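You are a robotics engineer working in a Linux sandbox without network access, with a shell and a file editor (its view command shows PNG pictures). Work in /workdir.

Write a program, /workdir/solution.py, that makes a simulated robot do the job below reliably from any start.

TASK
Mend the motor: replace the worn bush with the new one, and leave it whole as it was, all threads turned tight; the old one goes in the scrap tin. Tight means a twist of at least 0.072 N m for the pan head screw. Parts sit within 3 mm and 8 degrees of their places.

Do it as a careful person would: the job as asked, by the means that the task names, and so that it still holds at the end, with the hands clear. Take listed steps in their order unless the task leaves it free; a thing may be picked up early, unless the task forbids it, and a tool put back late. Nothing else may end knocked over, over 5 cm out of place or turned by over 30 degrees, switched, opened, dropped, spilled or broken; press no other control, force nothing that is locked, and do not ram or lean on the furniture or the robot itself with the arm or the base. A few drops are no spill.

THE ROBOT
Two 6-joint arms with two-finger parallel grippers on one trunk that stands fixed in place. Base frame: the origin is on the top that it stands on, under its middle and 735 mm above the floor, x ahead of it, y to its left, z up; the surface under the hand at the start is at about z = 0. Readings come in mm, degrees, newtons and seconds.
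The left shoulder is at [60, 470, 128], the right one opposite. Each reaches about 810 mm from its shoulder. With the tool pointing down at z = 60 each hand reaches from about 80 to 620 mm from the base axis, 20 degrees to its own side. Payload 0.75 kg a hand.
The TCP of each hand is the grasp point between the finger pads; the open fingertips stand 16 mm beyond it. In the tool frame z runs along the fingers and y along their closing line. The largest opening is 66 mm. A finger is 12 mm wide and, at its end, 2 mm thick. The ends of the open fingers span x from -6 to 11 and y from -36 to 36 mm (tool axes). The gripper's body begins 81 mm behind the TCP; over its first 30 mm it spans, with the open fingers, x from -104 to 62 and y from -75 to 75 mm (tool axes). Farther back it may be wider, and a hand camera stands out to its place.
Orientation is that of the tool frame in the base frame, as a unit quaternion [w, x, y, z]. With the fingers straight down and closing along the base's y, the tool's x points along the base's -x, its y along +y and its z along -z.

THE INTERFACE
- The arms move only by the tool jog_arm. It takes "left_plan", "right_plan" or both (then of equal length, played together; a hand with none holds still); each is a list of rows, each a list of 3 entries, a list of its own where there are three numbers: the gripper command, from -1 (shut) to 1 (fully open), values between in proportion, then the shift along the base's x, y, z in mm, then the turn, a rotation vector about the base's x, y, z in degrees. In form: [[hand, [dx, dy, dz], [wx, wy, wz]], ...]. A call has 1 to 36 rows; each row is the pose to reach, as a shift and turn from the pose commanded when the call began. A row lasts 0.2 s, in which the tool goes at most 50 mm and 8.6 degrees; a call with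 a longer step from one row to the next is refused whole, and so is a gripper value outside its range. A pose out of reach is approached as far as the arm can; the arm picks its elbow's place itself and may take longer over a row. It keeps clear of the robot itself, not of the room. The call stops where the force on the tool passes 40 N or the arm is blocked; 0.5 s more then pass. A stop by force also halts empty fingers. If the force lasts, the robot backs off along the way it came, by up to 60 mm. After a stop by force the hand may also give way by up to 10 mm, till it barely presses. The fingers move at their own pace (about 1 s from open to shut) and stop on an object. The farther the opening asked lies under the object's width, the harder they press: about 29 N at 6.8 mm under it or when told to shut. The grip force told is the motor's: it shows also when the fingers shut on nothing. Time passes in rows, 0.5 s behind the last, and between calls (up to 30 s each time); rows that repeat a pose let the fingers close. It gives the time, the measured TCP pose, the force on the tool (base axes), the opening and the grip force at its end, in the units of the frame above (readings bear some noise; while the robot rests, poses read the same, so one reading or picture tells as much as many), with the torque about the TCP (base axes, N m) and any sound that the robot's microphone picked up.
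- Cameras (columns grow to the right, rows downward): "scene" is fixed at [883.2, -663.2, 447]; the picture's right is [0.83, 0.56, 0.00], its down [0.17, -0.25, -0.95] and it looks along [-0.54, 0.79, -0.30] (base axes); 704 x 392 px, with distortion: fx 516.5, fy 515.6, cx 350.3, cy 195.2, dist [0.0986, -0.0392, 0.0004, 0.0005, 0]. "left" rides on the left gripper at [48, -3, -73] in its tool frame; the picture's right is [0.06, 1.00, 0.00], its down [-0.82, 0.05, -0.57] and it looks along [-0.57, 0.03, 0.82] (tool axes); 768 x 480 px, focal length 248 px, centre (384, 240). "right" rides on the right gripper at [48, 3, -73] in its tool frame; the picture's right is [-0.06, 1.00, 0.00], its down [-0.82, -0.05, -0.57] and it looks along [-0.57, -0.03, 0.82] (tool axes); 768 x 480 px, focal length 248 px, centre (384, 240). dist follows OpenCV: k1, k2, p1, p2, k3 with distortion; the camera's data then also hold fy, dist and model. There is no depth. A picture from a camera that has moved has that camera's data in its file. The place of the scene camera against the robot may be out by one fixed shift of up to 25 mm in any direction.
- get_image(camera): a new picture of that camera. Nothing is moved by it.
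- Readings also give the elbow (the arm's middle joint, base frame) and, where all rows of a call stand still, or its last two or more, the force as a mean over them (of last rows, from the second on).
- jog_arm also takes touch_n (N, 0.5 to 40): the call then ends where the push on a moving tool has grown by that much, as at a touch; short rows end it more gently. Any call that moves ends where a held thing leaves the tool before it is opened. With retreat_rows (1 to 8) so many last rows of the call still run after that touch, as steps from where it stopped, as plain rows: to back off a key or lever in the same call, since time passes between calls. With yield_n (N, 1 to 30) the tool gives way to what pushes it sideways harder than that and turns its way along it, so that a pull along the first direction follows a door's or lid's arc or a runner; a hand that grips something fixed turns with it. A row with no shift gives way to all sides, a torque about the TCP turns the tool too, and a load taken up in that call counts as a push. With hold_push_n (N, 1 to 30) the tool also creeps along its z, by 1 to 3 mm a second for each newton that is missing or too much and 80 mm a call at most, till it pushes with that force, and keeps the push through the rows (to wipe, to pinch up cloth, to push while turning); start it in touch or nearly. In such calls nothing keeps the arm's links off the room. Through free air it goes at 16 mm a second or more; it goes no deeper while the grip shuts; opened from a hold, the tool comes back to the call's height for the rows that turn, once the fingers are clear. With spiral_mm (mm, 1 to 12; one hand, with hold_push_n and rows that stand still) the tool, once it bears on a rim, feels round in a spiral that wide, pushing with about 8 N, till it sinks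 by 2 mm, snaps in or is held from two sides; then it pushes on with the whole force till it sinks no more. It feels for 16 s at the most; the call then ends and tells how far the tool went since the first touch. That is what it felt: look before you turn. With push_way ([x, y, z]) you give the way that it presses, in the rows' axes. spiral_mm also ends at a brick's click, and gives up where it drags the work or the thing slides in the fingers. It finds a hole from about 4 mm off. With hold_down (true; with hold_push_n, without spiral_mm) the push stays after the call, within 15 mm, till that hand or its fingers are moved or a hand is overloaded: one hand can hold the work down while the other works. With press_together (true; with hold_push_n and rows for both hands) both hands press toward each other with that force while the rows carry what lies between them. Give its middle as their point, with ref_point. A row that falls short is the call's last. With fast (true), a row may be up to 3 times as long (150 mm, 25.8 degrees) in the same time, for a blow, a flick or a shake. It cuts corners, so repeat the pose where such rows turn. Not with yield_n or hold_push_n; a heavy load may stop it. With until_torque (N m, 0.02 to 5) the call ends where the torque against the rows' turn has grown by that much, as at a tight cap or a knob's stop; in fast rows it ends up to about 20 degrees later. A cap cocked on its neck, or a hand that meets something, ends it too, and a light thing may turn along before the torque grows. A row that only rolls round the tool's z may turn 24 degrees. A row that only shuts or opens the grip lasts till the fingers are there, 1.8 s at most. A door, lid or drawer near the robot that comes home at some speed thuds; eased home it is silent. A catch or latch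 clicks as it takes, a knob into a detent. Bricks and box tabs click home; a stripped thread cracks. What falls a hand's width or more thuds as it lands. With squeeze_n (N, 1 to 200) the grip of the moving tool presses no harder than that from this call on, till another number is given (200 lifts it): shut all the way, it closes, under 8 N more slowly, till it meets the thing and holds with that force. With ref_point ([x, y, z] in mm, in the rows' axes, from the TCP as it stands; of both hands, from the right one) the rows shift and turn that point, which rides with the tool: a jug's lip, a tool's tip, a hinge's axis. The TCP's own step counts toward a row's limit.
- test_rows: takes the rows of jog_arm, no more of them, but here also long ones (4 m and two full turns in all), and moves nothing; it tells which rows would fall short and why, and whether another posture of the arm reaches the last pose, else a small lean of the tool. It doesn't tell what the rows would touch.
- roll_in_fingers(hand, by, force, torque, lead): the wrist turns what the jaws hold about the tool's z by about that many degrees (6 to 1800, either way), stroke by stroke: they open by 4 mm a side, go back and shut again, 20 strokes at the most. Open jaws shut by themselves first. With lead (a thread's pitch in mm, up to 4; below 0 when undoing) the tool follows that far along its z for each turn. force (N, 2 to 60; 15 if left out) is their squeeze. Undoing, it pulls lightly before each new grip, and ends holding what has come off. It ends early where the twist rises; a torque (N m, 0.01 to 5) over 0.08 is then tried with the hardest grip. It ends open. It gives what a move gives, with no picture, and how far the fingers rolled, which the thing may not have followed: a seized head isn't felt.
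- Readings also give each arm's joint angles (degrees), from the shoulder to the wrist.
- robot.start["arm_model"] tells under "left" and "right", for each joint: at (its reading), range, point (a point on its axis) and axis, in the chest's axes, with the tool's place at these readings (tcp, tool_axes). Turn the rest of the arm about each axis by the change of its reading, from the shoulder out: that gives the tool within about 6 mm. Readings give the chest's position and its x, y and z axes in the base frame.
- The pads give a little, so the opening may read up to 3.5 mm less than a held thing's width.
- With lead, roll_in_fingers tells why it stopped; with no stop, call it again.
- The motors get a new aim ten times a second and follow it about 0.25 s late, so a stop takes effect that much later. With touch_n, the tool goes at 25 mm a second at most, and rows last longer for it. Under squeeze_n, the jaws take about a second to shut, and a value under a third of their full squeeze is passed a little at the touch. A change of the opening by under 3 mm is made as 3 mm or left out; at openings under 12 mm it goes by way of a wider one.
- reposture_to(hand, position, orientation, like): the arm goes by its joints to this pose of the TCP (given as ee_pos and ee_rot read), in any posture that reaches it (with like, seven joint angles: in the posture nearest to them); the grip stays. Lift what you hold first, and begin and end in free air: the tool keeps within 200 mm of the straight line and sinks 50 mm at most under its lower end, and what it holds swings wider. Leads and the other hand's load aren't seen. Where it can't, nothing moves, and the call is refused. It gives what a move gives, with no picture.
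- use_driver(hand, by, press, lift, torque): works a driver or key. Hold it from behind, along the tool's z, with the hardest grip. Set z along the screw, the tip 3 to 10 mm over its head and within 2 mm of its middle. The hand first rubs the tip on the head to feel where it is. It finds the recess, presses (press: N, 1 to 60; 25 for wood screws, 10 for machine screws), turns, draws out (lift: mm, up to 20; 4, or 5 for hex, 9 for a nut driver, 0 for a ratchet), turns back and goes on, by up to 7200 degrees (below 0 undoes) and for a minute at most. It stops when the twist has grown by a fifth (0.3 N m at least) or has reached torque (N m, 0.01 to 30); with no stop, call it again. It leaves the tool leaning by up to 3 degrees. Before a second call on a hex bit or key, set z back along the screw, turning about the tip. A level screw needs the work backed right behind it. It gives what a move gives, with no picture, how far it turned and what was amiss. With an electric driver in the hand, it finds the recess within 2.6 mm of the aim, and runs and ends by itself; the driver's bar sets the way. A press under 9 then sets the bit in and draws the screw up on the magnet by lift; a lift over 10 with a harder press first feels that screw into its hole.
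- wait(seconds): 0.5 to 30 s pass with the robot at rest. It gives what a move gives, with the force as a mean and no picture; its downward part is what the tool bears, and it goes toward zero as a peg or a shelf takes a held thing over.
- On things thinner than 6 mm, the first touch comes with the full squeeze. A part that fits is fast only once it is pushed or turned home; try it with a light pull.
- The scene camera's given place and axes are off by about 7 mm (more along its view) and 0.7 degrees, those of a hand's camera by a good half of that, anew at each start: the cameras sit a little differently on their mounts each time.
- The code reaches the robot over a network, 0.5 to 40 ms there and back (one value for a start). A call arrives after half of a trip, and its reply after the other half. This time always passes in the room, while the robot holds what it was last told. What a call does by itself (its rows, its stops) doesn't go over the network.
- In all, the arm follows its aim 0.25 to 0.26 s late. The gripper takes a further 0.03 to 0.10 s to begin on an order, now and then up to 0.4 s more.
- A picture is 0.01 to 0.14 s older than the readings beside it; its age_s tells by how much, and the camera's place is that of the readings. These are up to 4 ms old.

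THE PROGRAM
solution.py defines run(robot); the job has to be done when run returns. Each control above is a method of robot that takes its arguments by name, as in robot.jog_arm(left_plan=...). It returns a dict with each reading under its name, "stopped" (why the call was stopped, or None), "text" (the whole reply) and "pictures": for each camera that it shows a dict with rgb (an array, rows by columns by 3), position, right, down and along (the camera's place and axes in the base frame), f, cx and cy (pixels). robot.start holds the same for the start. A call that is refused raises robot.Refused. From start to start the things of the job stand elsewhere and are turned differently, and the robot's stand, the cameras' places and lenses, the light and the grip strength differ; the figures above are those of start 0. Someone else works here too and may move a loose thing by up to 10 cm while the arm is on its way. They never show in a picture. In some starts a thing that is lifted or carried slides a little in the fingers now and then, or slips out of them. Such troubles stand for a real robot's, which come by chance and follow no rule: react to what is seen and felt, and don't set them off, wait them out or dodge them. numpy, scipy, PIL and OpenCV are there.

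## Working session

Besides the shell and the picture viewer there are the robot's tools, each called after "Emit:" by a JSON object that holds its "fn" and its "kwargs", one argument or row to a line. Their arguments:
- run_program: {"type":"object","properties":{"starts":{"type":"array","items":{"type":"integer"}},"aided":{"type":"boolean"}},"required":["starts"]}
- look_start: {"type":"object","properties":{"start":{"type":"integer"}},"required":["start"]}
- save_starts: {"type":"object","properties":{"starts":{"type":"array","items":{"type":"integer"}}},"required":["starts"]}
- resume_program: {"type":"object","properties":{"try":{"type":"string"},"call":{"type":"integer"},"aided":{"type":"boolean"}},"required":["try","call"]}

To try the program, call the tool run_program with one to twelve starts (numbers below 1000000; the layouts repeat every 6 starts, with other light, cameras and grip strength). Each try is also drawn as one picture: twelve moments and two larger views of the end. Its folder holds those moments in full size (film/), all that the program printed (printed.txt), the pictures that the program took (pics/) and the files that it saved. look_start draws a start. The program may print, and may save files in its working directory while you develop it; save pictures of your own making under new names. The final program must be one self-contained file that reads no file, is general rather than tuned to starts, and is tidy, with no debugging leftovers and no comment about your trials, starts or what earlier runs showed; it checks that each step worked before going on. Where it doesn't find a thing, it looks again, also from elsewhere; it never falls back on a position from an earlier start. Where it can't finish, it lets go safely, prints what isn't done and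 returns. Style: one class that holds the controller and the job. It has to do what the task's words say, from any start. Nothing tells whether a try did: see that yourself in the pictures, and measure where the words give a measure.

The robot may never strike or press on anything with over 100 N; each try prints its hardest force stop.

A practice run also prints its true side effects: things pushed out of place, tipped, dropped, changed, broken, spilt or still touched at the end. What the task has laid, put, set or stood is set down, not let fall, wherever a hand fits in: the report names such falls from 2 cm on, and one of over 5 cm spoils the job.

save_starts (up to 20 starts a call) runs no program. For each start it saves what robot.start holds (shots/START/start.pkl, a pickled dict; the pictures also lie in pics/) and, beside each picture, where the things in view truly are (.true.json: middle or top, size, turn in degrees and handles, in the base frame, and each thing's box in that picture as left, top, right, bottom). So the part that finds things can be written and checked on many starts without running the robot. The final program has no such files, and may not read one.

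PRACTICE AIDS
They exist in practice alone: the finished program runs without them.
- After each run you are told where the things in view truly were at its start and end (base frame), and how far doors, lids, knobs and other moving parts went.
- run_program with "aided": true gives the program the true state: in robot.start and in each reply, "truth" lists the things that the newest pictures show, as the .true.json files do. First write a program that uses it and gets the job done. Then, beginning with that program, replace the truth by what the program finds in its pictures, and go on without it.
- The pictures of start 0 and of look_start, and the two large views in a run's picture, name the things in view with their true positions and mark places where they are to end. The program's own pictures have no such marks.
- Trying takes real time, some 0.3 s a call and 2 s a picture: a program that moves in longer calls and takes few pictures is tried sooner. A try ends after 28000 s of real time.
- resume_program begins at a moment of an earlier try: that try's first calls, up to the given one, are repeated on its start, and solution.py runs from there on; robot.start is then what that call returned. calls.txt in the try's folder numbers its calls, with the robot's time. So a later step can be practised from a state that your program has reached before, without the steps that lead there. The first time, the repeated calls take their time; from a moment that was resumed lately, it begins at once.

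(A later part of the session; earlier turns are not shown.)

```bash
cd /workdir && sed -n 420,850p dev/core.py
```

```text
            raise Stopped(f"the {hand} arm was stopped on its way")
        if free:
            self.learn_band(hand, before, heading)

    def glide(self, hand, place, axes=None, point=TIP, step=25.0, free=True):
        """Carries a point of the tool along a straight line."""
        origin, origin_axes = self.pose(hand, point)
        swing = np.zeros(3) if axes is None else turn_of(axes @ origin_axes.T)
        count = int(max(np.linalg.norm(place - origin) / step, np.linalg.norm(swing) / 6.0)) + 1
        shares = np.arange(1, count + 1) / count
        poses = [(origin + (place - origin) * share, turn(swing * share) @ origin_axes) for share in shares]
        self.follow(hand, poses, point, free)

    def lean_and_roll(self, hand):
        place, axes = self.pose(hand)
        lean = np.degrees(np.arcsin(axes[:, 2] @ unit((place - self.shoulder[hand]) * [1, 1, 0])))
        roll = bearing(self.attitude(hand, place, lean).T @ axes[:, 0])
        return lean, roll

    def travel(self, hand, place, lean=0.0, roll=None, step=30.0, free=True):
        """Carries the fingertips along a straight line, leaning more than asked only where the reach demands.
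        Without a roll, the tool also keeps its sideways slant."""
        origin, origin_axes = self.pose(hand)
        first = np.array(self.lean_and_roll(hand))
        last = np.array([max(lean, self.least_lean(hand, place)), first[1] if roll is None else roll])
        rest = turn_of(origin_axes @ self.attitude(hand, origin, *first).T)
        swing = np.linalg.norm(np.r_[last - first, rest]) + abs(bearing(place - self.shoulder[hand]) - bearing(origin - self.shoulder[hand]))
        count = int(max(np.linalg.norm(place - origin) / step, swing / 6.5)) + 1
        poses, straighten = [], roll is not None
        for share in np.arange(1, count + 1) / count:
            way, (lean, roll) = origin + (place - origin) * share, first + (last - first) * share
            poses.append((way, turn(rest * (1 - share * straighten)) @ self.attitude(hand, way, max(lean, self.least_lean(hand, way)), roll)))
        self.follow(hand, poses, free=free)

    def rise(self, hand, z, step=12.0):
        """Lifts the fingertips straight up to a height."""
        place = self.pose(hand)[0]
        if place[2] < z - 4:
            self.travel(hand, np.r_[place[:2], z], self.lean_and_roll(hand)[0], step=step, free=False)

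    def must_keep_high(self, hand, place):
        """Whether the way to a place leads past the motor or over the parts that are laid out."""
        way = np.linspace(self.pose(hand)[0], place, 20)
        return hand == "right" or np.linalg.norm(way[:, :2] - self.motor[:2], axis=1).min() < 115

    def go_over(self, hand, place, lean, roll=0.0):
        """Takes the fingertips up, across and down to a place, high enough to clear what they pass."""
        height = SAFE_Z if self.must_keep_high(hand, place) else LOW_Z
        if np.linalg.norm((place - self.pose(hand)[0])[:2]) > 20 or abs(self.lean_and_roll(hand)[1] - roll) > 20:
            self.rise(hand, height, step=25.0)
            self.travel(hand, np.r_[place[:2], max(height, place[2])], lean, roll)
        self.travel(hand, place, lean, roll)

    def poise(self, hand, place, axes):
        """Takes the fingertips well above a place, and only there slants the tool to these axes."""
        self.go_over(hand, place + 65 * UP, 12.0, bearing(self.attitude(hand, place).T @ axes[:, 0]))
        self.glide(hand, place + 45 * UP, axes)

    def resting_place(self, hand):
        return np.array([400.0, 330.0 * np.sign(self.shoulder[hand][1]), 230.0])

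    def withdraw(self, hand):
        """Takes a hand up and out to its own side."""
        self.rise(hand, SAFE_Z)
        self.travel(hand, self.resting_place(hand), 0.0, 0.0)

    def settle(self, hand, place, axes, point=TIP, within=0.4, height=0.8, angle=2.0, tries=14):
        """Taps the sticking joints along till a point of the tool rests at a place. Tells whether it does."""
        scale, known = 1 / np.array([within, within, height, angle, angle, angle]), self.band_shift[hand].copy()
        for attempt in range(tries + 1):
            before = self.joints[hand]
            position, now_axes, jacobian = self.forward(hand, before + self.errors[hand][:6])
            arm = now_axes @ point
            miss = np.r_[place - position - arm, turn_of(axes @ now_axes.T)] * scale
            self.log("  settle", miss / scale)
            if max(np.linalg.norm(miss[:2]), abs(miss[2]), np.linalg.norm(miss[3:])) < 1:
                self.log("settled", attempt, miss / scale)
                return True
            if attempt == tries:
                self.log("UNSETTLED", attempt, miss / scale)
                self.band_shift[hand] = known
                return False
            jacobian[:3] += np.radians(np.cross(jacobian[3:].T, arm)).T
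            step = self.cheapest_step(jacobian * scale[:, None], miss)
            heading = np.sign(step)
            nominal = self.band(hand, before)
            band = nominal + self.band_shift[hand]
            middle = before + band.mean(0)
            tap = middle + heading * 0.6 * (band[1] - band[0]) + 1.4 * step
            if not self.send(hand, [tap, middle + step]):
                return False
            short = np.clip(step - (self.joints[hand] - before), -0.3, 0.3)
            for j in np.flatnonzero(heading):
                self.band_shift[hand][int(heading[j] > 0), j] += 0.6 * short[j]
            width = np.diff(self.band_shift[hand], axis=0)[0]
            kept = np.clip(width, *(np.diff(nominal, axis=0) * [[-0.4], [0.8]]))
            self.band_shift[hand] = self.band_shift[hand].mean(0) + kept * [[-0.5], [0.5]]

    @staticmethod
    def cheapest_step(jacobian, miss):
        """The joint step that makes up a miss while moving as few joints as it can."""
        best = (np.inf, None)
        lever = np.linalg.norm(jacobian, axis=0)
        for choice in range(1, 64):
            used = [j for j in range(6) if choice >> j & 1]
            step = np.zeros(6)
            part = jacobian[:, used]
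            step[used] = np.linalg.solve(part.T @ part + 0.5 * np.eye(len(used)), part.T @ miss)
            doubt = lever * (TAP_SCATTER + 0.15 * np.abs(step)) * (step != 0)
            cost = np.sum((jacobian @ step - miss) ** 2) + 0.5 * step @ step + 0.5 * doubt @ doubt
            best = min(best, (cost, step), key=lambda entry: entry[0])
        return best[1]

    def push_home(self, hand):
        """Bears straight down, harder and harder, till the held part snaps in or the push is firm."""
        before, snaps, height = self.joints[hand], self.snaps, self.pose(hand)[0][2]
        rest = before + self.band(hand, before).mean(0)
        per_newton = -SOFTNESS * self.forward(hand, before)[2][2]
        for force in (15, 20, 25, 30, 35):
            ran = self.send(hand, [rest + force * per_newton] * 3)
            self.log("push", force, self.reading[hand + "_ft_force"], self.pose(hand)[0] - self.on_shaft(height), self.snaps - snaps)
            if not ran or self.snaps > snaps or self.reading[hand + "_ft_force"][2] > 31 or self.pose(hand)[0][2] < height - 4:
                break
        self.send(hand, [self.joints[hand] + self.band(hand, self.joints[hand]).mean(0)] * 2)

    def press_down(self, hand, place, axes, point, limit, radii):
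        """Lowers a point of the tool toward a place, stirring while it stays above a height. Tells whether it got below."""
        self.glide(hand, place, axes, point, step=2.5, free=False)
        for radius in radii:
            self.log("pressing", radius, self.pose(hand, point)[0] - np.r_[place[:2], limit], self.reading[hand + "_ft_force"], self.gap(hand))
            if self.pose(hand, point)[0][2] < limit:
                break
            circle = place - UP + np.r_[polar(radius, np.arange(0, 361, 45)), [[0, 0, 0]]]
            self.follow(hand, [(way, axes) for way in circle], point, free=False)
        return self.pose(hand, point)[0][2] < limit

    def set_gap(self, hand, gap, **options):
        self.send(hand, [self.aim[hand]], [gap], **options)

    # ---------------------------------------------------------------- cameras

    def place_camera(self, view, errors):
        position, axes, _ = self.forward(view["hand"], view["joints"] + errors[:6])
        mount = turn(errors[9:12]) @ turn(CAMERA_TURN[view["hand"]])
        return dict(view, at=position + axes @ (CAMERA_AT[view["hand"]] + errors[6:9]), axes=axes @ mount,
                    tcp=position, tool=axes)

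    def look(self, hand):
        self.note(self.robot.wait(seconds=0.5))
        picture = self.robot.get_image(camera=hand)["pictures"][hand]
        view = dict(hand=hand, rgb=picture["rgb"].astype(np.float32), f=picture["f"], gap=self.gap(hand),
                    centre=np.array([picture["cx"], picture["cy"]]) - 0.5, joints=self.joints[hand].copy())
        return self.place_camera(view, self.errors[hand])

    def look_down(self, hand, place, height):
        """Looks from straight above a place, past the open fingers."""
        self.set_gap(hand, FULL_GAP)
        axes = self.facing_out(hand, place, 13.0)
        tips = place + height * UP + axes @ (TIP - CAMERA_AT[hand])
        self.go_over(hand, tips, 13.0, CAP_ROLL)
        self.glide(hand, tips, axes)
        return self.look(hand)

    def off_wood(self, view, tone):
        """How far tones are in hue from the board, whose hue is much the same in light and shade."""
        return np.linalg.norm(hue(tone) - self.wood[view["hand"]], axis=-1)

    def tip_corners(self, gap):
        return np.array([[x, side * gap / 2, TIP[2]] for side in (-1, 1) for x in TIP_CORNERS_X])

    def find_fingertips(self, view):
        """The two corners of each open fingertip in the picture, or None against an unquiet background."""
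        grey = view["rgb"].mean(2)
        tone = np.log(cv2.GaussianBlur(grey, (0, 0), 1) + 10)
        guess = project(view, view["tcp"] + self.tip_corners(view["gap"]) @ view["tool"].T)
        flanks = {"right": (((-28, 10), (-7, 21)), ((30, 6.5), (10, 25))),
                  "left": (((-30, 6.5), (-10, 25)), ((28, 10), (7, 21)))}[view["hand"]]
        shifts = np.stack(np.meshgrid(np.arange(-30, 31), np.arange(-30, 31)), -1).reshape(-1, 1, 1, 2)
        across, corners = np.arange(-5, 5.01, 0.25), []
        for (upper, lower), (back, inner), side in zip(guess.reshape(2, 2, 2), unit(flanks), (-1, 1)):
            ends = np.array([[upper + 6 * back, upper + 45 * back],
                             [upper + 0.15 * (lower - upper), upper + 0.85 * (lower - upper)],
                             [lower + 3 * inner, lower + 22 * inner]])
            points = ends[:, :1] + (ends[:, 1:] - ends[:, :1]) * np.linspace(0, 1, 16)[:, None]
            normals = unit(ends[:, 1:] - ends[:, :1])[..., ::-1] * [-1, 1]
            normals *= np.sign(np.sum(normals * (ends[:, :1] - (upper + lower) / 2 - [15 * side, 5]), -1))[..., None]
            contrast = sample(tone, shifts + points + 2.5 * normals) - sample(tone, shifts + points - 2.5 * normals)
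            points = points + shifts[np.clip(contrast, -1, 0.7).mean((1, 2)).argmax(), 0]
            lines = []
            for line, normal in zip(points, normals):
                slope = np.gradient(sample(grey, line[:, None] + normal * across[:, None]), axis=1)
                slope = cv2.GaussianBlur(slope, (9, 1), 2)
                weight = np.clip(slope - 0.5 * slope.max(1, keepdims=True), 0, None) + 1e-9
                edge = line + normal * (weight @ across / weight.sum(1))[:, None]
                fit = cv2.fitLine(edge.astype(np.float32), cv2.DIST_HUBER, 0, 0.01, 0.01).ravel()
                if np.std(edge @ [-fit[1], fit[0]]) > 0.35:
                    return None
                lines.append([-fit[1], fit[0], fit[1] * fit[2] - fit[0] * fit[3]])
            for first, second in zip(lines, lines[1:]):
                corner = np.cross(first, second)
                corners.append(corner[:2] / corner[2])
        return np.array(corners)

    def calibrate(self, hand, fingertips, sightings, motor):
        """Fits the arm's joint offsets and its camera's mount to fingertips and vents. Gives the motor's place."""
        spread = np.array([1, 1, 1, 3, 3, 6, 3, 3, 3, 0.4, 0.4, 0.4, 20, 20, 1e-3, 10])

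        def misfit(values):
            errors, place = values[:12], motor + values[12:]
            parts = [values / spread]
            for view, corners in fingertips:
                view = self.place_camera(view, errors)
                tips = project(view, view["tcp"] + self.tip_corners(view["gap"]) @ view["tool"].T)
                parts.append((tips - corners).ravel() / 0.15)
            for view, points, pixels in sightings:
                world = points @ about_z(place[3]).T + place[:3]
                parts.append((project(self.place_camera(view, errors), world) - pixels).ravel() / np.sqrt(len(points) * 0.03))
            return np.concatenate(parts)

        fit = least_squares(misfit, np.r_[self.errors[hand], np.zeros(4)], loss="soft_l1", f_scale=2.0, x_scale="jac")
        self.errors[hand] = fit.x[:12]
        self.log("calib" if len(sightings) > 5 else "  calib", hand, fit.x[:12], motor + fit.x[12:], np.abs(fit.fun[16:24]).max(), np.std(fit.fun[24:]) if sightings else "")
        return motor + fit.x[12:]

    def find_vents(self, view):
        grey = cv2.GaussianBlur(view["rgb"].min(2), (0, 0), 0.5)
        ground = cv2.morphologyEx(grey, cv2.MORPH_CLOSE, cv2.getStructuringElement(cv2.MORPH_ELLIPSE, (31, 31)))
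        dark = (grey < 0.66 * ground) & (ground > 0.55 * np.percentile(grey, 99.5))
        _, _, boxes, centres = cv2.connectedComponentsWithStats(dark.astype(np.uint8), connectivity=4)
        area = boxes[:, 4]
        return centres[(area > 6) & (area < 700) & (area > 0.4 * boxes[:, 2] * boxes[:, 3])]

    def find_cap(self, view, z, near=None):
        """Finds the cap by its vents. Gives its top's middle, its axes, the vents matched and their pixels."""
        pixels = self.find_vents(view)
        seen = on_level(view, pixels, z)[:, :2]
        keep = np.linalg.norm(seen - (view["at"] if near is None else near)[:2], axis=1) < (450 if near is None else 70)
        pixels, seen = pixels[keep], seen[keep]
        if len(seen) < 12:
            return None
        crowd = (np.linalg.norm(seen[:, None] - seen, axis=2) < 30).sum(1)
        middle = seen[crowd.argmax()]
        best = (0, None, None)
        for scale in (0.94, 1.0, 1.06):
            for yaw in np.arange(-45, 45, 2.0):
                votes = (seen[:, None] - scale * (VENTS @ about_z(yaw).T)[:, :2] - middle).reshape(-1, 2)
                tally = np.histogram2d(*votes.T, bins=140, range=[[-70, 70]] * 2)[0]
                tally = cv2.GaussianBlur(tally, (0, 0), 1.1)
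                if tally.max() > best[0]:
                    best = (tally.max(), middle + np.array(np.unravel_index(tally.argmax(), tally.shape)) - 69.5, yaw, scale)
        _, centre, yaw, scale = best
        centre = view["at"] + (np.r_[centre, z] - view["at"]) / scale
        values = np.r_[centre, 0, 0, 0]

        def vents(values):
            return project(view, values[:3] + VENTS @ (turn(values[3:]) @ about_z(yaw)).T)

        for gate in (5, 3.5, 2, 1.5):
            apart = np.linalg.norm(vents(values)[:, None] - pixels, axis=2)
            found = apart.min(1) < gate
            if found.sum() < 12:
                return None
            matched = pixels[apart.argmin(1)[found]]
            values = least_squares(lambda v: np.r_[(vents(v)[found] - matched).ravel(), v[3:5] * 0.05], values,
                                   loss="soft_l1", f_scale=0.4).x
        return values[:3], turn(values[3:]) @ about_z(yaw), VENTS[found], matched

    def sight_posts(self, view):
        """Places the open motor by the dark holes of its posts; tells whether they were seen."""
        grid = level_grid(10, 0.25)
        radius = np.linalg.norm(grid, axis=-1)[18:-18, 18:-18]
        hole, rim = radius < 2.3, (radius > 3.3) & (radius < 5.5)
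        template = (rim / rim.sum() - hole / hole.sum()).astype(np.float32)
        spokes = polar(SCREW_CIRCLE, np.array(SCREW_ANGLES) + self.motor[3])
        rows, shifts = [], []
        for spoke in spokes:
            patch = sample(view["rgb"].mean(2), project(view, np.r_[self.motor[:2], POST_Z] + spoke + grid))
            match = cv2.matchTemplate(patch.astype(np.float32), template, cv2.TM_CCOEFF_NORMED)
            peak = np.unravel_index(match.argmax(), match.shape)
            self.log("  post", match.max(), np.array(peak[::-1]) / 4 - 4.5)
            if match.max() > 0.6:
                weight = np.clip(match - 0.8 * match.max(), 0, None)
                rows += [[1, 0, -np.radians(spoke[1])], [0, 1, np.radians(spoke[0])]]
                shifts += [weight.sum(side) @ grid[0, 22:-22, 0] / weight.sum() for side in (0, 1)]
        if len(rows) < 4:
            return False
        shift = np.linalg.lstsq(np.array(rows + [[0, 0, 0.3]]), np.r_[shifts, 0], rcond=None)[0]
        self.log("posts", len(rows) // 2, shift, rows @ shift - shifts)
        if np.abs(rows @ shift - shifts).max() > 0.8:
            return False
        self.motor[[0, 1, 3]] += shift
        return True

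    def fit_ring(self, view, ring, foot, spread, axis=UP):
        """Fits a ring's outline to the picture's edges. Gives its foot, its axis and the share of the outline found."""
        image, across = cv2.GaussianBlur(view["rgb"], (0, 0), 0.7), np.arange(-4, 4.01, 0.125)
        values = np.zeros(6)

        def placed(values):
            return foot + values[:3], turn([*values[3:5], 0]) @ axis, values[5]

        for width in (3.0, 1.5, 1.0):
            pixels, normals = ring_outline(view, ring, *placed(values))
            step, level = contrast(image, pixels[:, None] + normals[:, None] * across[:, None], 0.7 * normals[:, None])
            best = (step * np.exp(-0.25 * (across / width) ** 2)).argmax(1)
            edges = pixels + normals * across[best, None]
            weight = np.clip((step / level)[np.arange(len(best)), best] / 0.15, 0, 1)
            fit = least_squares(lambda v: np.r_[np.sum((ring_outline(view, ring, *placed(v))[0] - edges) * normals, 1)
                                                * weight / 0.4, v / np.r_[spread, 0.3]], values, loss="cauchy")
            values = fit.x
        return *placed(values)[:2], np.mean((np.abs(fit.fun[:-6]) < 2 * weight) & (weight > 0.3))

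    def height_on_shaft(self, view, ring):
        """The height of a ring's foot on the shaft: its seat, unless it is seen to have stuck higher up."""
        image, best = cv2.GaussianBlur(view["rgb"], (0, 0), 1.0), (0.47, ring.seat)
        feet = self.on_shaft(ring.seat + 7) + np.arange(SHAFT_Z - ring.seat - 7)[:, None] * UP
        for axis in (UP, *unit(polar(0.4, np.arange(0, 360, 45), 1))):
            for aside in (0 * UP, *polar(1, np.arange(0, 360, 90))):
                score = outline_score(image, view, ring, feet + aside + max(ring.lead, ring.height / 2) * (UP - axis), axis)
                best = max(best, (score.max(), feet[score.argmax(), 2]))
        self.log("on shaft" if best[1] > ring.seat else "  on shaft", ring.name, *best)
        return best[1]

    def is_free(self, ring, places):
        """Which of these places are not known to be taken by the motor or by other parts."""
        free = np.linalg.norm((places - self.motor[:3])[..., :2], axis=-1) > 85
        for other, place in self.places.items():
            if other is not ring and other in LAYOUT:
                free &= np.linalg.norm((places - place)[..., :2], axis=-1) > (52 if other is BOSS else other.radius) + ring.radius - 3
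        return free

    def find_upright(self, view, ring, near, reach):
        """The foot of a ring that stands upright within reach of a place on the board, or None."""
        feet = near + level_grid(reach, max(1.0, reach / 75)).reshape(-1, 3)
        score = outline_score(cv2.GaussianBlur(view["rgb"], (0, 0), 1.0), view, ring, feet) * self.is_free(ring, feet)
        for _ in range(12):
            guess = feet[score.argmax()]
            foot, _, share = self.fit_ring(view, ring, guess, [3, 3, 0.01, 0.01, 0.01])
            facing = polar(ring.radius, bearing(view["at"] - foot) + np.arange(-50, 51, 10), np.linspace(0.2, 0.8, 9)[:, None] * ring.height)
            round_about = tones(view, foot + polar(ring.radius + 25, np.arange(0, 360, 15)))
            wall, board = tones(view, foot + facing).mean((0, 1)), np.median(round_about, 0)
            on_wood = np.mean(self.off_wood(view, round_about) < 0.1)
            tint = np.r_[np.diff(board - wall), np.mean(wall - board)]
            self.log("ring" if score.max() > 0.3 else "  ring", ring.name, foot, score.max(), share, tint[:2], tint[2], on_wood)
            if (share > (0.72 if reach < 50 else 0.6) and score.max() > 0.38 and on_wood > 0.6
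                    and np.linalg.norm((tint - ring.tint) / TINT_SPREAD) < 1):
                return foot
            score[np.linalg.norm(feet - guess, axis=1) < ring.radius] = 0
        return None

    def spots(self, view, ring, area, near, reach):
        """Places near one on the board where a patch of about a thing's area is not wood."""
        points = near + ring.radius * UP + level_grid(reach + 30, 1.0)
        odd = cv2.GaussianBlur(self.off_wood(view, tones(view, points)), (0, 0), 1.0) > 0.09
        _, _, boxes, centres = cv2.connectedComponentsWithStats(np.uint8(odd | ~in_sight(view, points)))
        sizes = boxes[:, 4] / area
        places = np.c_[points[0, 0, :2] + centres, np.full(len(centres), BOARD_Z)]
        return places[(sizes > 0.25) & (sizes < 3.5) & (np.abs(places - near).max(1) < reach) & self.is_free(ring, places)]

    def find_fallen(self, view, ring, near, reach):
        """Finds a ring on its side or on its head. Gives the ground under its middle and its axis, or None."""
        image, best = cv2.GaussianBlur(view["rgb"], (0, 0), 1.0), (0.0,)
        ends = [(ring, 1), (ring._replace(bore=ring.mouth), -1)] if ring.mouth else [(ring, 1)]
        for spot in self.spots(view, ring, 2 * ring.radius * ring.height, near, reach):
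            grounds = spot + level_grid(10, 1.0).reshape(-1, 3)
            for axis in (UP, *polar(1, bearing(view["at"] - spot) + np.arange(-90, 90, 5))):
                feet = grounds if axis is UP else grounds + ring.radius * UP - ring.height / 2 * axis
                for shape, sense in ends:
                    score = outline_score(image, view, shape, feet, axis) + 0.06 * (axis is UP)
                    best = max(best, (score.max(), grounds[score.argmax()], sense * axis), key=lambda entry: entry[0])
        self.log("fallen", ring.name, *best)
        return best[1:] if best[0] > (0.33 if reach < 50 else 0.22) and best[2][2] < 0.5 else None

    def find_ring(self, view, ring, near, reach):
        """The ground under a ring on the board and its axis from foot to top, or None."""
        foot = self.find_upright(view, ring, near, reach)
        if foot is None:
            return self.find_fallen(view, ring, near, reach)
        return self.find_fallen(view, ring, foot, 15) or (foot, UP)

    def find_screw(self, view, near, reach):
        """The ground under the head of a screw that lies on the board and the way from its tip to its head, or None."""
        best = (0.0,)
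        for spot in self.spots(view, SCREW_HEAD, 90.0, near, reach):
            points = spot + 3.5 * UP + level_grid(24, 0.5)
            evidence = np.clip((self.off_wood(view, tones(view, points)) - 0.1) / 0.05, -1, 1)
            evidence[np.linalg.norm(points - spot, axis=-1) > 15] = -1
            best = max(best, match_screw(points, evidence), key=lambda entry: entry[0])
        self.log("lying screw", *best)
        return (best[1] - 3.5 * UP, best[2]) if best[0] > 0.3 else None

    def survey_cap(self, view, top, axes):
        """From a view straight down on the parked cap: its empty holes, and how a screw lies on it, if one does."""
        grid = level_grid(56, 0.5)
        points, radius = top + grid @ axes.T, np.linalg.norm(grid, axis=-1)
        circles = tones(view, top + polar(np.arange(0, 56, 0.5)[:, None], np.arange(-180, 181)) @ axes.T).mean(2)
        on_circles = np.stack([np.degrees(np.arctan2(grid[..., 1], grid[..., 0])) + 180, 2 * radius], -1)
        tone = tones(view, points)
        shade = sample(grey_closing(circles, (1, 70), mode="wrap"), on_circles) - tone.mean(2)
        off_vents = np.min([np.maximum(np.abs((grid - vent) @ unit(vent)) - 2.2,
                                       np.abs((grid - vent) @ np.cross(UP, unit(vent))) - 3.0) for vent in VENTS], 0)
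        solid, holes, in_holes = (off_vents > 0.8) & (radius < 51), [], np.zeros_like(radius)
        for hole in polar(SCREW_CIRCLE, SCREW_ANGLES):
            apart = np.linalg.norm(grid - 1.015 * hole, axis=-1)
            in_holes += apart < 5.5
            self.log("hole", shade[apart < 2].mean(), shade[np.abs(apart - 3.7) < 0.5].mean())
            if shade[np.abs(apart - 3.7) < 0.5].mean() < 0.17 * shade[apart < 2].mean():
                holes.append(top + axes @ hole)
                solid &= apart > 3.8
        evidence = (2 * grey_closing(np.clip((shade - 0.13) / 0.16, 0, 1) * solid, 6) - 1) * solid + 0.3 * (off_vents < -0.7)
        evidence[(~solid & ((shade > 1.35) | (self.off_wood(view, tone) < 0.13))) | (radius < 17)] = -1
        score, head, axis = match_screw(points, evidence - 0.6 * in_holes)
        head = head + (view["at"] - head) * [1, 1, 0] * SCREW_HEAD.radius / (view["at"] - head)[2]
        self.log("stray", score, head - top, bearing(axis))
        return holes, (head, unit(axis * [1, 1, 0])) if score > (0.22 if holes else 0.31) else None

    def head_outlines(self, view):
        """How plainly the round head of a loose screw is seen over each post."""
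        image, head = cv2.GaussianBlur(view["rgb"], (0, 0), 0.7), SCREW_HEAD._replace(bore=SCREW_HEAD.radius)
        feet = THREAD_LENGTH * UP + level_grid(1.5, 0.25).reshape(-1, 3)
        return [outline_score(image, view, head, self.screw_place(angle) + feet).max() for angle in SCREW_ANGLES]

    def red_patches(self, view):
        """The convex outlines of the red patches in view, on the level of the tin's rim."""
        grid = np.r_[view["tcp"][:2], TIN_RIM_Z] + level_grid(220, 2.0)
        red, green, blue = np.moveaxis(tones(view, grid), -1, 0)
        mask = in_sight(view, grid) & (red - green > np.maximum(0.2, 2.5 * (green - blue)))
        mask = cv2.morphologyEx(mask.astype(np.uint8), cv2.MORPH_OPEN, np.ones((3, 3)))
        return [np.float32(grid[0, 0, :2] + 2 * cv2.convexHull(outline)[:, 0])
                for outline in cv2.findContours(mask, cv2.RETR_EXTERNAL, cv2.CHAIN_APPROX_SIMPLE)[0]]
```

```bash
cd /workdir && sed -n 850,1300p dev/core.py
```

```text
    def find_tin(self, view):
        """The middle of the red tin's floor, or None."""
        for outline in self.red_patches(view):
            middle, sides, _ = cv2.minAreaRect(outline)
            if np.abs(np.sort(sides) - TIN_SIZE).max() < 16 and cv2.contourArea(outline) > 0.75 * np.prod(TIN_SIZE):
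                self.log("tin", np.array(middle), np.sort(sides), cv2.contourArea(outline))
                return np.r_[middle, TIN_FLOOR_Z]
        return None

    def tin_is_there(self, view, tin):
        """Whether the tin lies round a place, as far as the fingers let it be seen."""
        round_about = tin[:2] + polar(30, bearing(view["at"] - tin) + np.arange(-70, 71, 20))[:, :2]
        return any(all(cv2.pointPolygonTest(outline, point.tolist(), False) > 0 for point in round_about)
                   for outline in self.red_patches(view))

    # ---------------------------------------------------------------- screws

    def screw_place(self, angle):
        return self.motor[:3] + polar(SCREW_CIRCLE, angle + self.motor[3])

    def rolled(self, aim, start, end, step=23):
        """An aim with the wrist rolling from one angle to another."""
        count = int(abs(end - start) / step) + 1
        return [np.r_[aim[:5], angle] for angle in np.linspace(start, end, count + 1)[1:]]

    def height_tap(self, hand, rise):
        """The shoulder's aim for one row that moves the tool up by about this much."""
        joints = self.joints[hand]
        step = rise / self.forward(hand, joints)[2][2, 1]
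        band = self.band(hand, joints)[:, 1] + self.band_shift[hand][:, 1]
        return joints[1] + band.mean() + np.sign(step) * 0.6 * (band[1] - band[0]) + 1.4 * step

    def sight_cap(self, view):
        """Finds the cap on the motor. If it sits on the rim, the motor's place is taken from it."""
        found = self.find_cap(view, CAP_Z, self.motor[:3])
        self.log("cap moved", *(() if found is None else (found[0] - self.motor[:3], turn_of(found[1]), len(found[2]))))
        if found is not None and found[0][2] < CAP_Z + 2.8:
            self.motor[:2] = found[0][:2]
            self.motor[3] += wrap(bearing(found[1][:, 0]) - self.motor[3], 90)
        return found

    def straddle_screw(self, hand, angle, risen):
        """Brings the open fingers down round a screw's head. Gives the joints and the lean there, and whether
        the screw lies behind the shaft, where the arm is stretched and the fingers have little room."""
        place = self.screw_place(angle)
        outward = unit((place - self.shoulder[hand]) * [1, 1, 0])
        far = (place - self.motor[:3]) @ outward > SCREW_CIRCLE / 2
        lean = self.least_lean(hand, place + UP, 593.0 if far else 583.0)
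        middle = wrap(bearing(self.attitude(hand, place, lean).T @ (place - self.on_shaft(SHAFT_Z))), 180 if far else 360)
        self.set_gap(hand, 19)
        if np.linalg.norm((self.pose(hand)[0] - place)[:2]) > 12:
            self.rise(hand, CAP_Z + 60)
            self.travel(hand, place + 60 * UP, lean, middle)
            self.sight_cap(self.look(hand))
        place = self.screw_place(angle) + 0.1 * lean * outward
        near = place + (risen + 9) * UP
        axes = self.attitude(hand, near, max(lean, self.least_lean(hand, near)), middle)
        self.glide(hand, near, axes, step=12)
        self.settle(hand, near, axes, within=1.2, height=3.0)
        axes = self.attitude(hand, place, lean, middle)
        low = place + (1.5 + risen / 2) * UP
        self.glide(hand, low, axes, step=3, free=False)
        offsets = self.errors[hand][:6]
        joints = self.inverse(hand, low - axes @ TIP, axes, self.joints[hand] + offsets)[0] - offsets
        self.log("screw", angle, place, lean, middle, self.pose(hand)[0] - place)
        return joints, lean, far

    def regrip(self, hand, rest, tap, gap):
        """Opens the fingers, rolls them back, taps them up or down if asked and shuts them on the head again."""
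        aims = [self.aim[hand], np.r_[rest[:5], self.aim[hand][5]], *self.rolled(rest, self.aim[hand][5], rest[5])]
        if tap:
            aims += [np.r_[rest[0], self.height_tap(hand, tap), rest[2:]], rest]
        self.send(hand, aims + [rest] * 3, [15] * (len(aims) + 2) + [gap])
        return self.holds_head(hand) and self.reading[hand + "_gripper_force"] > 8.5

    def holds_head(self, hand):
        return 6.9 < self.gap(hand) < 10.5

    def leave_head(self, hand, roll):
        self.set_gap(hand, 15)
        self.send(hand, self.rolled(self.aim[hand], self.aim[hand][5], roll))
        self.set_gap(hand, 19)

    def strokes(self, hand, angle, way, risen, hard):
        """Grips a screw's head anew for each stroke of the wrist, in (way 1) or out (-1), and gives the stroke's aims."""
        for _ in range(25):
            joints, lean, far = self.straddle_screw(hand, angle, risen)
            span = way * (44 if hard else 54 if far else 100)
            rest = joints + (self.band(hand, joints) + self.band_shift[hand]).mean(0)
            rest[1:3] += min(0.5, 0.15 + 0.035 * lean)
            rest[5] = joints[5] - span / 2
            floor, misses = CAP_Z + 7 * np.sin(np.radians(lean)), 0
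            while misses < 2:
                over, room = self.pose(hand)[0][2] - floor, CAP_Z + 2.5 + 0.8 * risen - floor
                astray = over > 0.8 * room or (way > 0 and not far and over < 0.4)
                held = self.regrip(hand, rest, astray * (0.45 * room - over), 0 if hard else 5.5)
                self.log("  " if held else "miss", f"risen {risen:.1f}", self.pose(hand)[0] - self.screw_place(angle), self.gap(hand), self.reading[hand + "_gripper_force"])
                misses = 0 if held else misses + 1
                if held:
                    yield np.array(self.rolled(rest, rest[5], rest[5] + span, 4 if hard else 23))
                    risen = np.clip(risen - (span - way * STROKE_LOSS) / 360 * PITCH, 0, THREAD_LENGTH)
            self.leave_head(hand, joints[5])
            self.rise(hand, CAP_Z + 24)
            self.sight_cap(self.look(hand))
        raise Unfinished("a screw's head could not be gripped")

    def spin_screw(self, hand, angle, way, total, risen):
        """Runs a loose screw in or out by so many degrees, with a light grip. Going in, that grip slips off
        once the head is down; going out, a stroke that loses the head counts for little."""
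        for stroke in self.strokes(hand, angle, way, risen, hard=False):
            span = abs(stroke[-1, 5] - self.joints[hand][5])
            kept = self.send(hand, [*stroke, stroke[-1]])
            total -= span - STROKE_LOSS if kept or way > 0 else STROKE_LOSS
            if total <= 0:
                return self.leave_head(hand, stroke[:, 5].mean())

    def strain_screw(self, hand, angle, way, torque, tries):
        """Works a screw with the hardest grip till, twice running, it withstands a torque going in or gives
        way below it going out. Tells whether it did. A stroke that loses the head doesn't count."""
        running = 0
        for count, stroke in enumerate(self.strokes(hand, angle, way, 0.0, hard=True), 1):
            self.log("  before", self.pose(hand)[0] - self.screw_place(angle))
            withstood = not self.send(hand, stroke, until_torque=torque)
            self.log("torque", torque, withstood, self.joints[hand][5] - stroke[0, 5], self.pose(hand)[0] - self.screw_place(angle), self.gap(hand))
            if self.holds_head(hand):
                running = running + 1 if withstood == (way > 0) else 0
                if withstood:
                    self.send(hand, self.rolled(stroke[-1], self.aim[hand][5], stroke[-1, 5], 3))
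            if running == 2 or count == tries:
                self.leave_head(hand, stroke[:, 5].mean())
                return running == 2

    def undo_screw(self, hand, angle):
        if not self.strain_screw(hand, angle, -1, FIRM, 20):
            raise Unfinished("a screw does not come loose")
        self.spin_screw(hand, angle, -1, THREAD_TURN + 300, 0.0)

    def tighten_screw(self, hand, angle):
        self.spin_screw(hand, angle, 1, THREAD_TURN, THREAD_LENGTH)
        if not self.strain_screw(hand, angle, 1, FIRM, 50):
            raise Unfinished("a screw does not get tight")
        self.strain_screw(hand, angle, 1, TIGHT, 10)

    # ---------------------------------------------------------------- handling

    def on_shaft(self, z):
        return np.r_[self.motor[:2], z]

    def beside_motor(self, shift):
        return np.r_[self.motor[:2] + shift, BOARD_Z]

    def in_tool(self, hand, place):
        position, axes = self.pose(hand, np.zeros(3))
        return axes.T @ (place - position)

    def is_at_shaft(self, ring):
        return np.linalg.norm(self.places[ring][:2] - self.motor[:2]) < ring.radius + 15

    def holds(self, hand, ring):
        return (1.5 if ring in SCREW_GRIPS else 2 * ring.radius - 5) < self.gap(hand) < 2 * ring.radius + 2

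    def grasp(self, hand, ring, place, depth, axes, point=PAD):
        """Lowers the open fingers so deep over a ring, to a place, and shuts them. Lets go again if they miss it.
        A hard grip closes no farther than its full force needs, so it can't seize the shaft in the ring's stead."""
        self.set_gap(hand, ring.opening)
        self.glide(hand, place + depth * UP, axes, point, step=12)
        self.settle(hand, place + depth * UP, axes, point, within=2.0, height=4.0)
        self.glide(hand, place, axes, point, step=4, free=False)
        self.settle(hand, place, axes, point, within=1.0, height=0.9, tries=8)
        closed = 0 if ring.soft or ring in SCREW_GRIPS else 2 * ring.radius - FULL_SQUEEZE
        self.set_gap(hand, closed, squeeze_n=3 if ring.soft else 200)
        if self.holds(hand, ring):
            self.load[hand] = ring
        else:
            self.log("GRASP MISSED", ring.name, self.gap(hand))
            self.let_go(hand, ring.opening)
        return self.load[hand] is ring

    def grasp_upright(self, hand, ring, foot, axes):
        return self.grasp(hand, ring, foot + (ring.hold + 0.5) * UP, ring.height + 4.5 - ring.hold, axes)

    def let_go(self, hand, gap=None):
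        """Opens the fingers, lifts them clear, and notes where their load was left."""
        ring, place = self.load[hand], self.pose(hand)[0]
        if ring:
            self.load[hand], self.places[ring] = None, np.r_[place[:2], BOARD_Z]
        self.set_gap(hand, gap or ring.opening, squeeze_n=200)
        self.rise(hand, place[2] + 30)

    def bring(self, hand, point, way):
        """Carries a point of a held thing through poses."""
        for place, axes in way:
            if np.linalg.norm(place - self.pose(hand, point)[0]) > 5:
                self.glide(hand, place, axes, point, step=18)
                self.log("brought", self.pose(hand, point)[0] - place)

    def land(self, hand, place, axes, point):
        """Lowers a point of a held thing till it bears on a place, and lets go."""
        self.bring(hand, point, [(place + 12 * UP, axes)])
        self.glide(hand, place - 2.5 * UP, axes, point, step=3, free=False)
        self.log("set down", self.load[hand].name, self.pose(hand, point)[0] - place, self.reading[hand + "_ft_force"])
        self.let_go(hand)

    def draw_off(self, hand, point, axes, clear):
        """Lifts a point of a held thing up the shaft, past a height. Tells whether it got there;
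        if the thing sticks, takes it back down and lets go."""
        seat = self.pose(hand, point)[0]
        for extra in (10, 20):
            self.glide(hand, self.on_shaft(clear + extra), axes, point, step=6, free=False)
            self.log("drawn", self.pose(hand, point)[0] - self.on_shaft(clear), self.gap(hand))
            if self.pose(hand, point)[0][2] > clear:
                return True
        self.log("STUCK on shaft")
        self.glide(hand, seat, axes, point, step=6, free=False)
        self.let_go(hand)
        return False

    def views_round(self, hand, middle):
        """Gives views from high up, first over a place and then from all round it."""
        self.set_gap(hand, FULL_GAP)
        for shift in SEARCH_SHIFTS:
            place = np.r_[middle[:2] + shift, SAFE_Z]
            if 280 < np.linalg.norm((place - self.shoulder[hand])[:2]) < 660 and place[0] > 300:
                self.go_over(hand, place, 5.0)
                yield self.look(hand)

    # ---------------------------------------------------------------- rings

    def lean_for(self, hand, ground, roll=0.0, least=RING_LEAN):
        """The least lean with which a hand reaches a place on the board and keeps clear of the motor, or None.
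        Across the motor, where the arm comes near the leaflet, it goes only to the place for handing over."""
        across = (self.motor[1] - ground[1]) * np.sign(self.shoulder[hand][1])
        if across > 40 and np.linalg.norm(ground - self.beside_motor(HAND_OVER)) > 20:
            return None
        for lean in least + np.arange(0, 19, 6):
            x, y, z = ((self.on_shaft(-5) + MOTOR_OUTLINE - ground) @ self.attitude(hand, ground, lean, roll)).T
            fingers = (z < 0) & (np.abs(x - 3) < 25) & (np.abs(y) < 46)
            body = (z < -97) & (x > -110) & (x < 70) & (np.abs(y) < 82)
            if lean >= self.least_lean(hand, ground, 570) and not np.any(fingers | body):
                return lean
        return None

    def grip_for(self, hand, ground, axis):
        """The lean and roll with which a hand has room to grip a thing across its axis, or None."""
        roll = wrap(bearing(ground - self.shoulder[hand]) - bearing(axis), 180)
        for roll, least in [(0.0, RING_LEAN)] if abs(axis[2]) > 0.5 else [(roll, 4.0), (wrap(roll + 180), 4.0)]:
            lean = self.lean_for(hand, ground, roll, least)
            if lean and abs(roll) < 160:
                return lean, roll
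        return None

    def sight_ring(self, hand, ring, near):
        self.go_over(hand, np.r_[near[:2], LOW_Z], self.lean_for(hand, near))
        return self.find_ring(self.look(hand), ring, near, 25)

    def search_ring(self, hand, ring, middle):
        for view in self.views_round(hand, middle):
            found = self.find_ring(view, ring, np.r_[view["tcp"][:2], BOARD_Z], 150)
            if found and self.lean_for(hand, found[0]):
                found = self.sight_ring(hand, ring, found[0])
            if found and any(self.grip_for(each, *found) for each in HANDS):
                return found
        raise Unfinished(f"the {ring.name} was not found where a hand has room to take it")

    def locate(self, hand, ring):
        """Finds a ring on the board: from close above where it was left, else from higher up and all round.
        Gives the ground under it and its axis."""
        self.set_gap(hand, FULL_GAP)
        near = self.places.get(ring)
        found = near is not None and self.lean_for(hand, near) and self.sight_ring(hand, ring, near)
        self.places[ring], axis = found or self.search_ring(hand, ring, self.beside_motor((-10, 200)) if near is None else near)
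        return self.places[ring], axis

    def take_ring(self, hand, ring, foot, lean=RING_LEAN, higher=0.0):
        """Grips a standing ring. Gives how it is held, or None."""
        if not self.grasp_upright(hand, ring, foot + higher * UP, self.attitude(hand, foot, lean)):
            return None
        view = self.look(hand)
        guess = foot - view["tool"][:, 1] * self.in_tool(hand, foot)[1]
        seen, _, share = self.fit_ring(view, ring, guess, [2, 2, 0.01, 0.01, 0.01])
        self.log("took", ring.name, self.in_tool(hand, guess), self.in_tool(hand, seen), share, self.gap(hand), self.reading[hand + "_gripper_force"])
        return Held(ring, self.in_tool(hand, seen if share > 0.5 else guess) * [1, 0, 1], view["tool"].T @ UP)

    def is_staged(self, hand, ground, axis):
        return (np.linalg.norm(ground - self.beside_motor(STAGE[hand])) < 25
                and (axis[2] < -0.5 or abs(wrap(bearing(-axis) - STAGE_HEADING)) < 17))

    def move_to_stage(self, hand, ring, ground, axis, slant=(0, 0, 0)):
        """Takes a fallen thing from above and lays it on the hand's free place, its foot pointing along the heading."""
        grip, height = self.grip_for(hand, ground, axis), 0.25 * ring.radius * UP
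        if grip is None:
            raise Unfinished(f"there is no room to take the fallen {ring.name}")
        self.go_over(hand, ground + 60 * UP, *grip)
        if self.grasp(hand, ring, ground + height, 2 * ring.radius + 3, turn(slant) @ self.attitude(hand, ground, *grip)):
            place, axes = self.beside_motor(STAGE[hand]), leaning(STAGE_HEADING, 6, 180 * (self.pose(hand)[1][:, 0] @ axis < 0))
            self.poise(hand, place, axes)
            self.land(hand, place + height, axes, PAD)

    def grasp_aslant(self, hand, ring, ground, axis):
        """Grips a staged thing with the tool slanted toward its foot: half a roll of the wrist then puts the foot down."""
        axes = leaning(STAGE_HEADING if axis[2] else bearing(-axis), 48)
        self.set_gap(hand, ring.opening)
        self.poise(hand, ground, axes)
        return self.grasp(hand, ring, ground + (1 + ring.radius / 8) * UP, 2 * ring.radius + 3, axes, CORNER)

    def turn_over(self, hand, ring, ground, axis):
        """Brings a fallen ring a step nearer to standing: to the free place, and there a quarter turn over."""
        if not self.is_staged(hand, ground, axis):
            self.move_to_stage(hand, ring, ground, axis)
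        elif self.grasp_aslant(hand, ring, ground, axis):
            middle = self.in_tool(hand, ground + ring.radius * UP) * [1, 0, 1]
            place, axes = self.beside_motor(STAGE[hand]) + ring.height / 2 * UP, leaning(STAGE_HEADING, 36, 180)
            self.poise(hand, place, axes)
            self.land(hand, place, axes, middle)

    def take_from_shaft(self, hand, ring):
        """Draws a ring off the shaft. Gives how it is held, or None if the fingers find none there.
        The slinger lies on the wider retainer, so it is gripped a little higher, and higher still after a miss."""
        misses = 0
        for _ in range(6):
            self.set_gap(hand, ring.opening)
            height = self.height_on_shaft(self.sight_shaft(hand), ring)
            foot = self.on_shaft(height if misses < 2 else ring.seat)
            held = self.take_ring(hand, ring, foot, higher=0.7 * (1 + misses) * (ring is SLINGER))
            misses += held is None
            if misses == 4 or (held and self.draw_off(hand, held.foot, None, SHAFT_Z + 5)):
                return held
        raise Unfinished(f"the {ring.name} does not come off the shaft")

    def pick_up(self, hand, ring):
        """Takes a ring from the shaft or from the board. If it has fallen over, stands it up first;
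        if this hand has no room there, the other hands it over."""
        other = HANDS[hand == "left"]
        held = ring in self.places and self.is_at_shaft(ring) and self.take_from_shaft(hand, ring)
        for _ in range(10):
            if held:
                return held
            ground, axis = self.locate(hand, ring)
            grip = self.grip_for(hand, ground, axis)
            if grip and axis is UP:
                held = self.take_ring(hand, ring, ground, grip[0])
            elif grip:
                self.turn_over(hand, ring, ground, axis)
            elif self.grip_for(other, ground, axis):
                self.withdraw(hand)
                self.hand_over(other, ring)
            else:
                break
        raise Unfinished(f"the {ring.name} could not be gripped")

    def upright(self, hand, axis, place, roll=0.0):
        """The tool's axes over a place that put a held thing's axis upright."""
        axes = self.attitude(hand, place, 0.0, roll)
        normal = np.cross(axes @ axis, UP)
        return turn(unit(normal + 1e-12) * np.degrees(np.arcsin(np.linalg.norm(normal)))) @ axes

    def carry(self, hand, held, place):
        """Carries a ring up, across and down till its foot is at a place."""
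        height = CLEAR_Z if self.must_keep_high(hand, place) else BOARD_Z + 46
        way = (np.r_[self.pose(hand, held.foot)[0][:2], height], np.r_[place[:2], height], place)
        self.bring(hand, held.foot, [(each, self.upright(hand, held.axis, each)) for each in way])

    def set_down(self, hand, held, place):
        self.carry(hand, held, place + 12 * UP)
        self.land(hand, place, self.upright(hand, held.axis, place), held.foot)

    def lay_out(self, hand, ring, shift):
        """Takes a ring to a place on the board, and sees that it stands there."""
        for _ in range(5):
            with suppress(Slipped):
                held = self.pick_up(hand, ring)
                self.set_down(hand, held, self.beside_motor(shift))
                ground, axis = self.locate(hand, ring)
                if axis is UP and np.linalg.norm(ground - self.beside_motor(shift)) < 15:
                    return
        raise Unfinished(f"the {ring.name} could not be laid out")

    def take_off(self, hand, ring):
        self.places[ring] = self.on_shaft(BOARD_Z)
        self.lay_out(hand, ring, LAYOUT[ring])

    def hand_over(self, hand, ring):
        """Moves a ring from the hand's own side of the board to where the other hand reaches it."""
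        self.lay_out(hand, ring, HAND_OVER)
        self.withdraw(hand)

    def sight_shaft(self, hand, lean=RING_LEAN, roll=0.0):
        back = unit((self.shoulder[hand] - self.motor[:3]) * [1, 1, 0])
        for short, height in ((0, 20), (15, 20), (30, 20), (0, 40), (45, 35)):
            self.go_over(hand, self.on_shaft(SHAFT_Z + height) + short * back, lean, roll)
            view = self.look(hand)
            if self.sight_posts(view):
                return view
        raise Unfinished("the open motor was not made out")

    def has_slid(self, view, held):
        expected, axis = view["tcp"] + view["tool"] @ held.foot, view["tool"] @ held.axis
        foot, seen_axis, share = self.fit_ring(view, held.ring, expected, [2, 2, 0.01, 3, 3], axis)
        top = held.ring.height * (seen_axis - axis) + foot - expected
        self.log("in hand", held.ring.name, foot - expected, top, np.degrees(seen_axis - axis), share)
        return np.linalg.norm(top) > 2.0

    def slide_on(self, hand, held):
        """Threads a held ring on the shaft and lowers it to its seat. Tells whether the hand got there."""
        ring, axes = held.ring, self.upright(hand, held.axis, self.motor[:3])
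        bore = held.foot + ring.lead * held.axis
        view = self.look(hand)
        self.sight_posts(view)
        if self.has_slid(view, held):
            return False
        self.glide(hand, self.on_shaft(SHAFT_Z + 4), axes, bore, step=5, free=False)
        self.settle(hand, self.on_shaft(SHAFT_Z + 3), axes, bore, within=0.5, height=1.5, tries=10)
        if not self.press_down(hand, self.on_shaft(SHAFT_Z - 8), axes, bore, SHAFT_Z - 5, (0.8, 1.2, 1.6, 2.0)):
            return False
        self.glide(hand, self.on_shaft(ring.seat + 10), axes, held.foot, step=6, free=False)
        return self.press_down(hand, self.on_shaft(ring.seat - 3), axes, held.foot, ring.seat + 2.5, (0.6, 1.0, 1.4))

    def seat(self, hand, held, snaps):
        """Pushes a ring home, lets go and looks whether it sits; the retainer must have snapped in or lie low.
        Tells whether it sits, or has stuck on the way."""
        ring = held.ring
        for _ in range(5):
            if held:
                if not ring.soft:
                    self.push_home(hand)
                self.let_go(hand)
            view = self.sight_shaft(hand)
            if self.height_on_shaft(view, ring) > ring.seat:
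                return False
            foot, _, share = self.fit_ring(view, ring, self.on_shaft(ring.seat), [0.3, 0.3, 4, 0.01, 0.01])
            self.log("SEATED", ring.name, foot - self.on_shaft(ring.seat), share, self.snaps - snaps)
            if foot[2] - ring.seat < (1.4 if ring is RETAINER and self.snaps == snaps else 4.5):
                return True
            held = self.take_ring(hand, ring, self.on_shaft(foot[2]))
            if held:
                self.glide(hand, self.on_shaft(ring.seat - 3), None, held.foot, step=2.5, free=False)
        raise Unfinished(f"the {ring.name} does not go home")

    def put_on(self, hand, ring):
        """Takes a ring from the board and seats it on the shaft. If it won't go on, takes a new grip on the board."""
        for _ in range(6):
            with suppress(Slipped):
                if self.is_at_shaft(ring):
                    self.lay_out(hand, ring, LAYOUT[ring])
                held, snaps = self.pick_up(hand, ring), self.snaps
                self.carry(hand, held, self.on_shaft(CLEAR_Z))
                if not self.slide_on(hand, held):
                    self.log("AGAIN", ring.name)
                    self.glide(hand, self.on_shaft(CLEAR_Z), None, held.foot, step=6, free=False)
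                    self.set_down(hand, held, self.beside_motor(LAYOUT[ring]))
```

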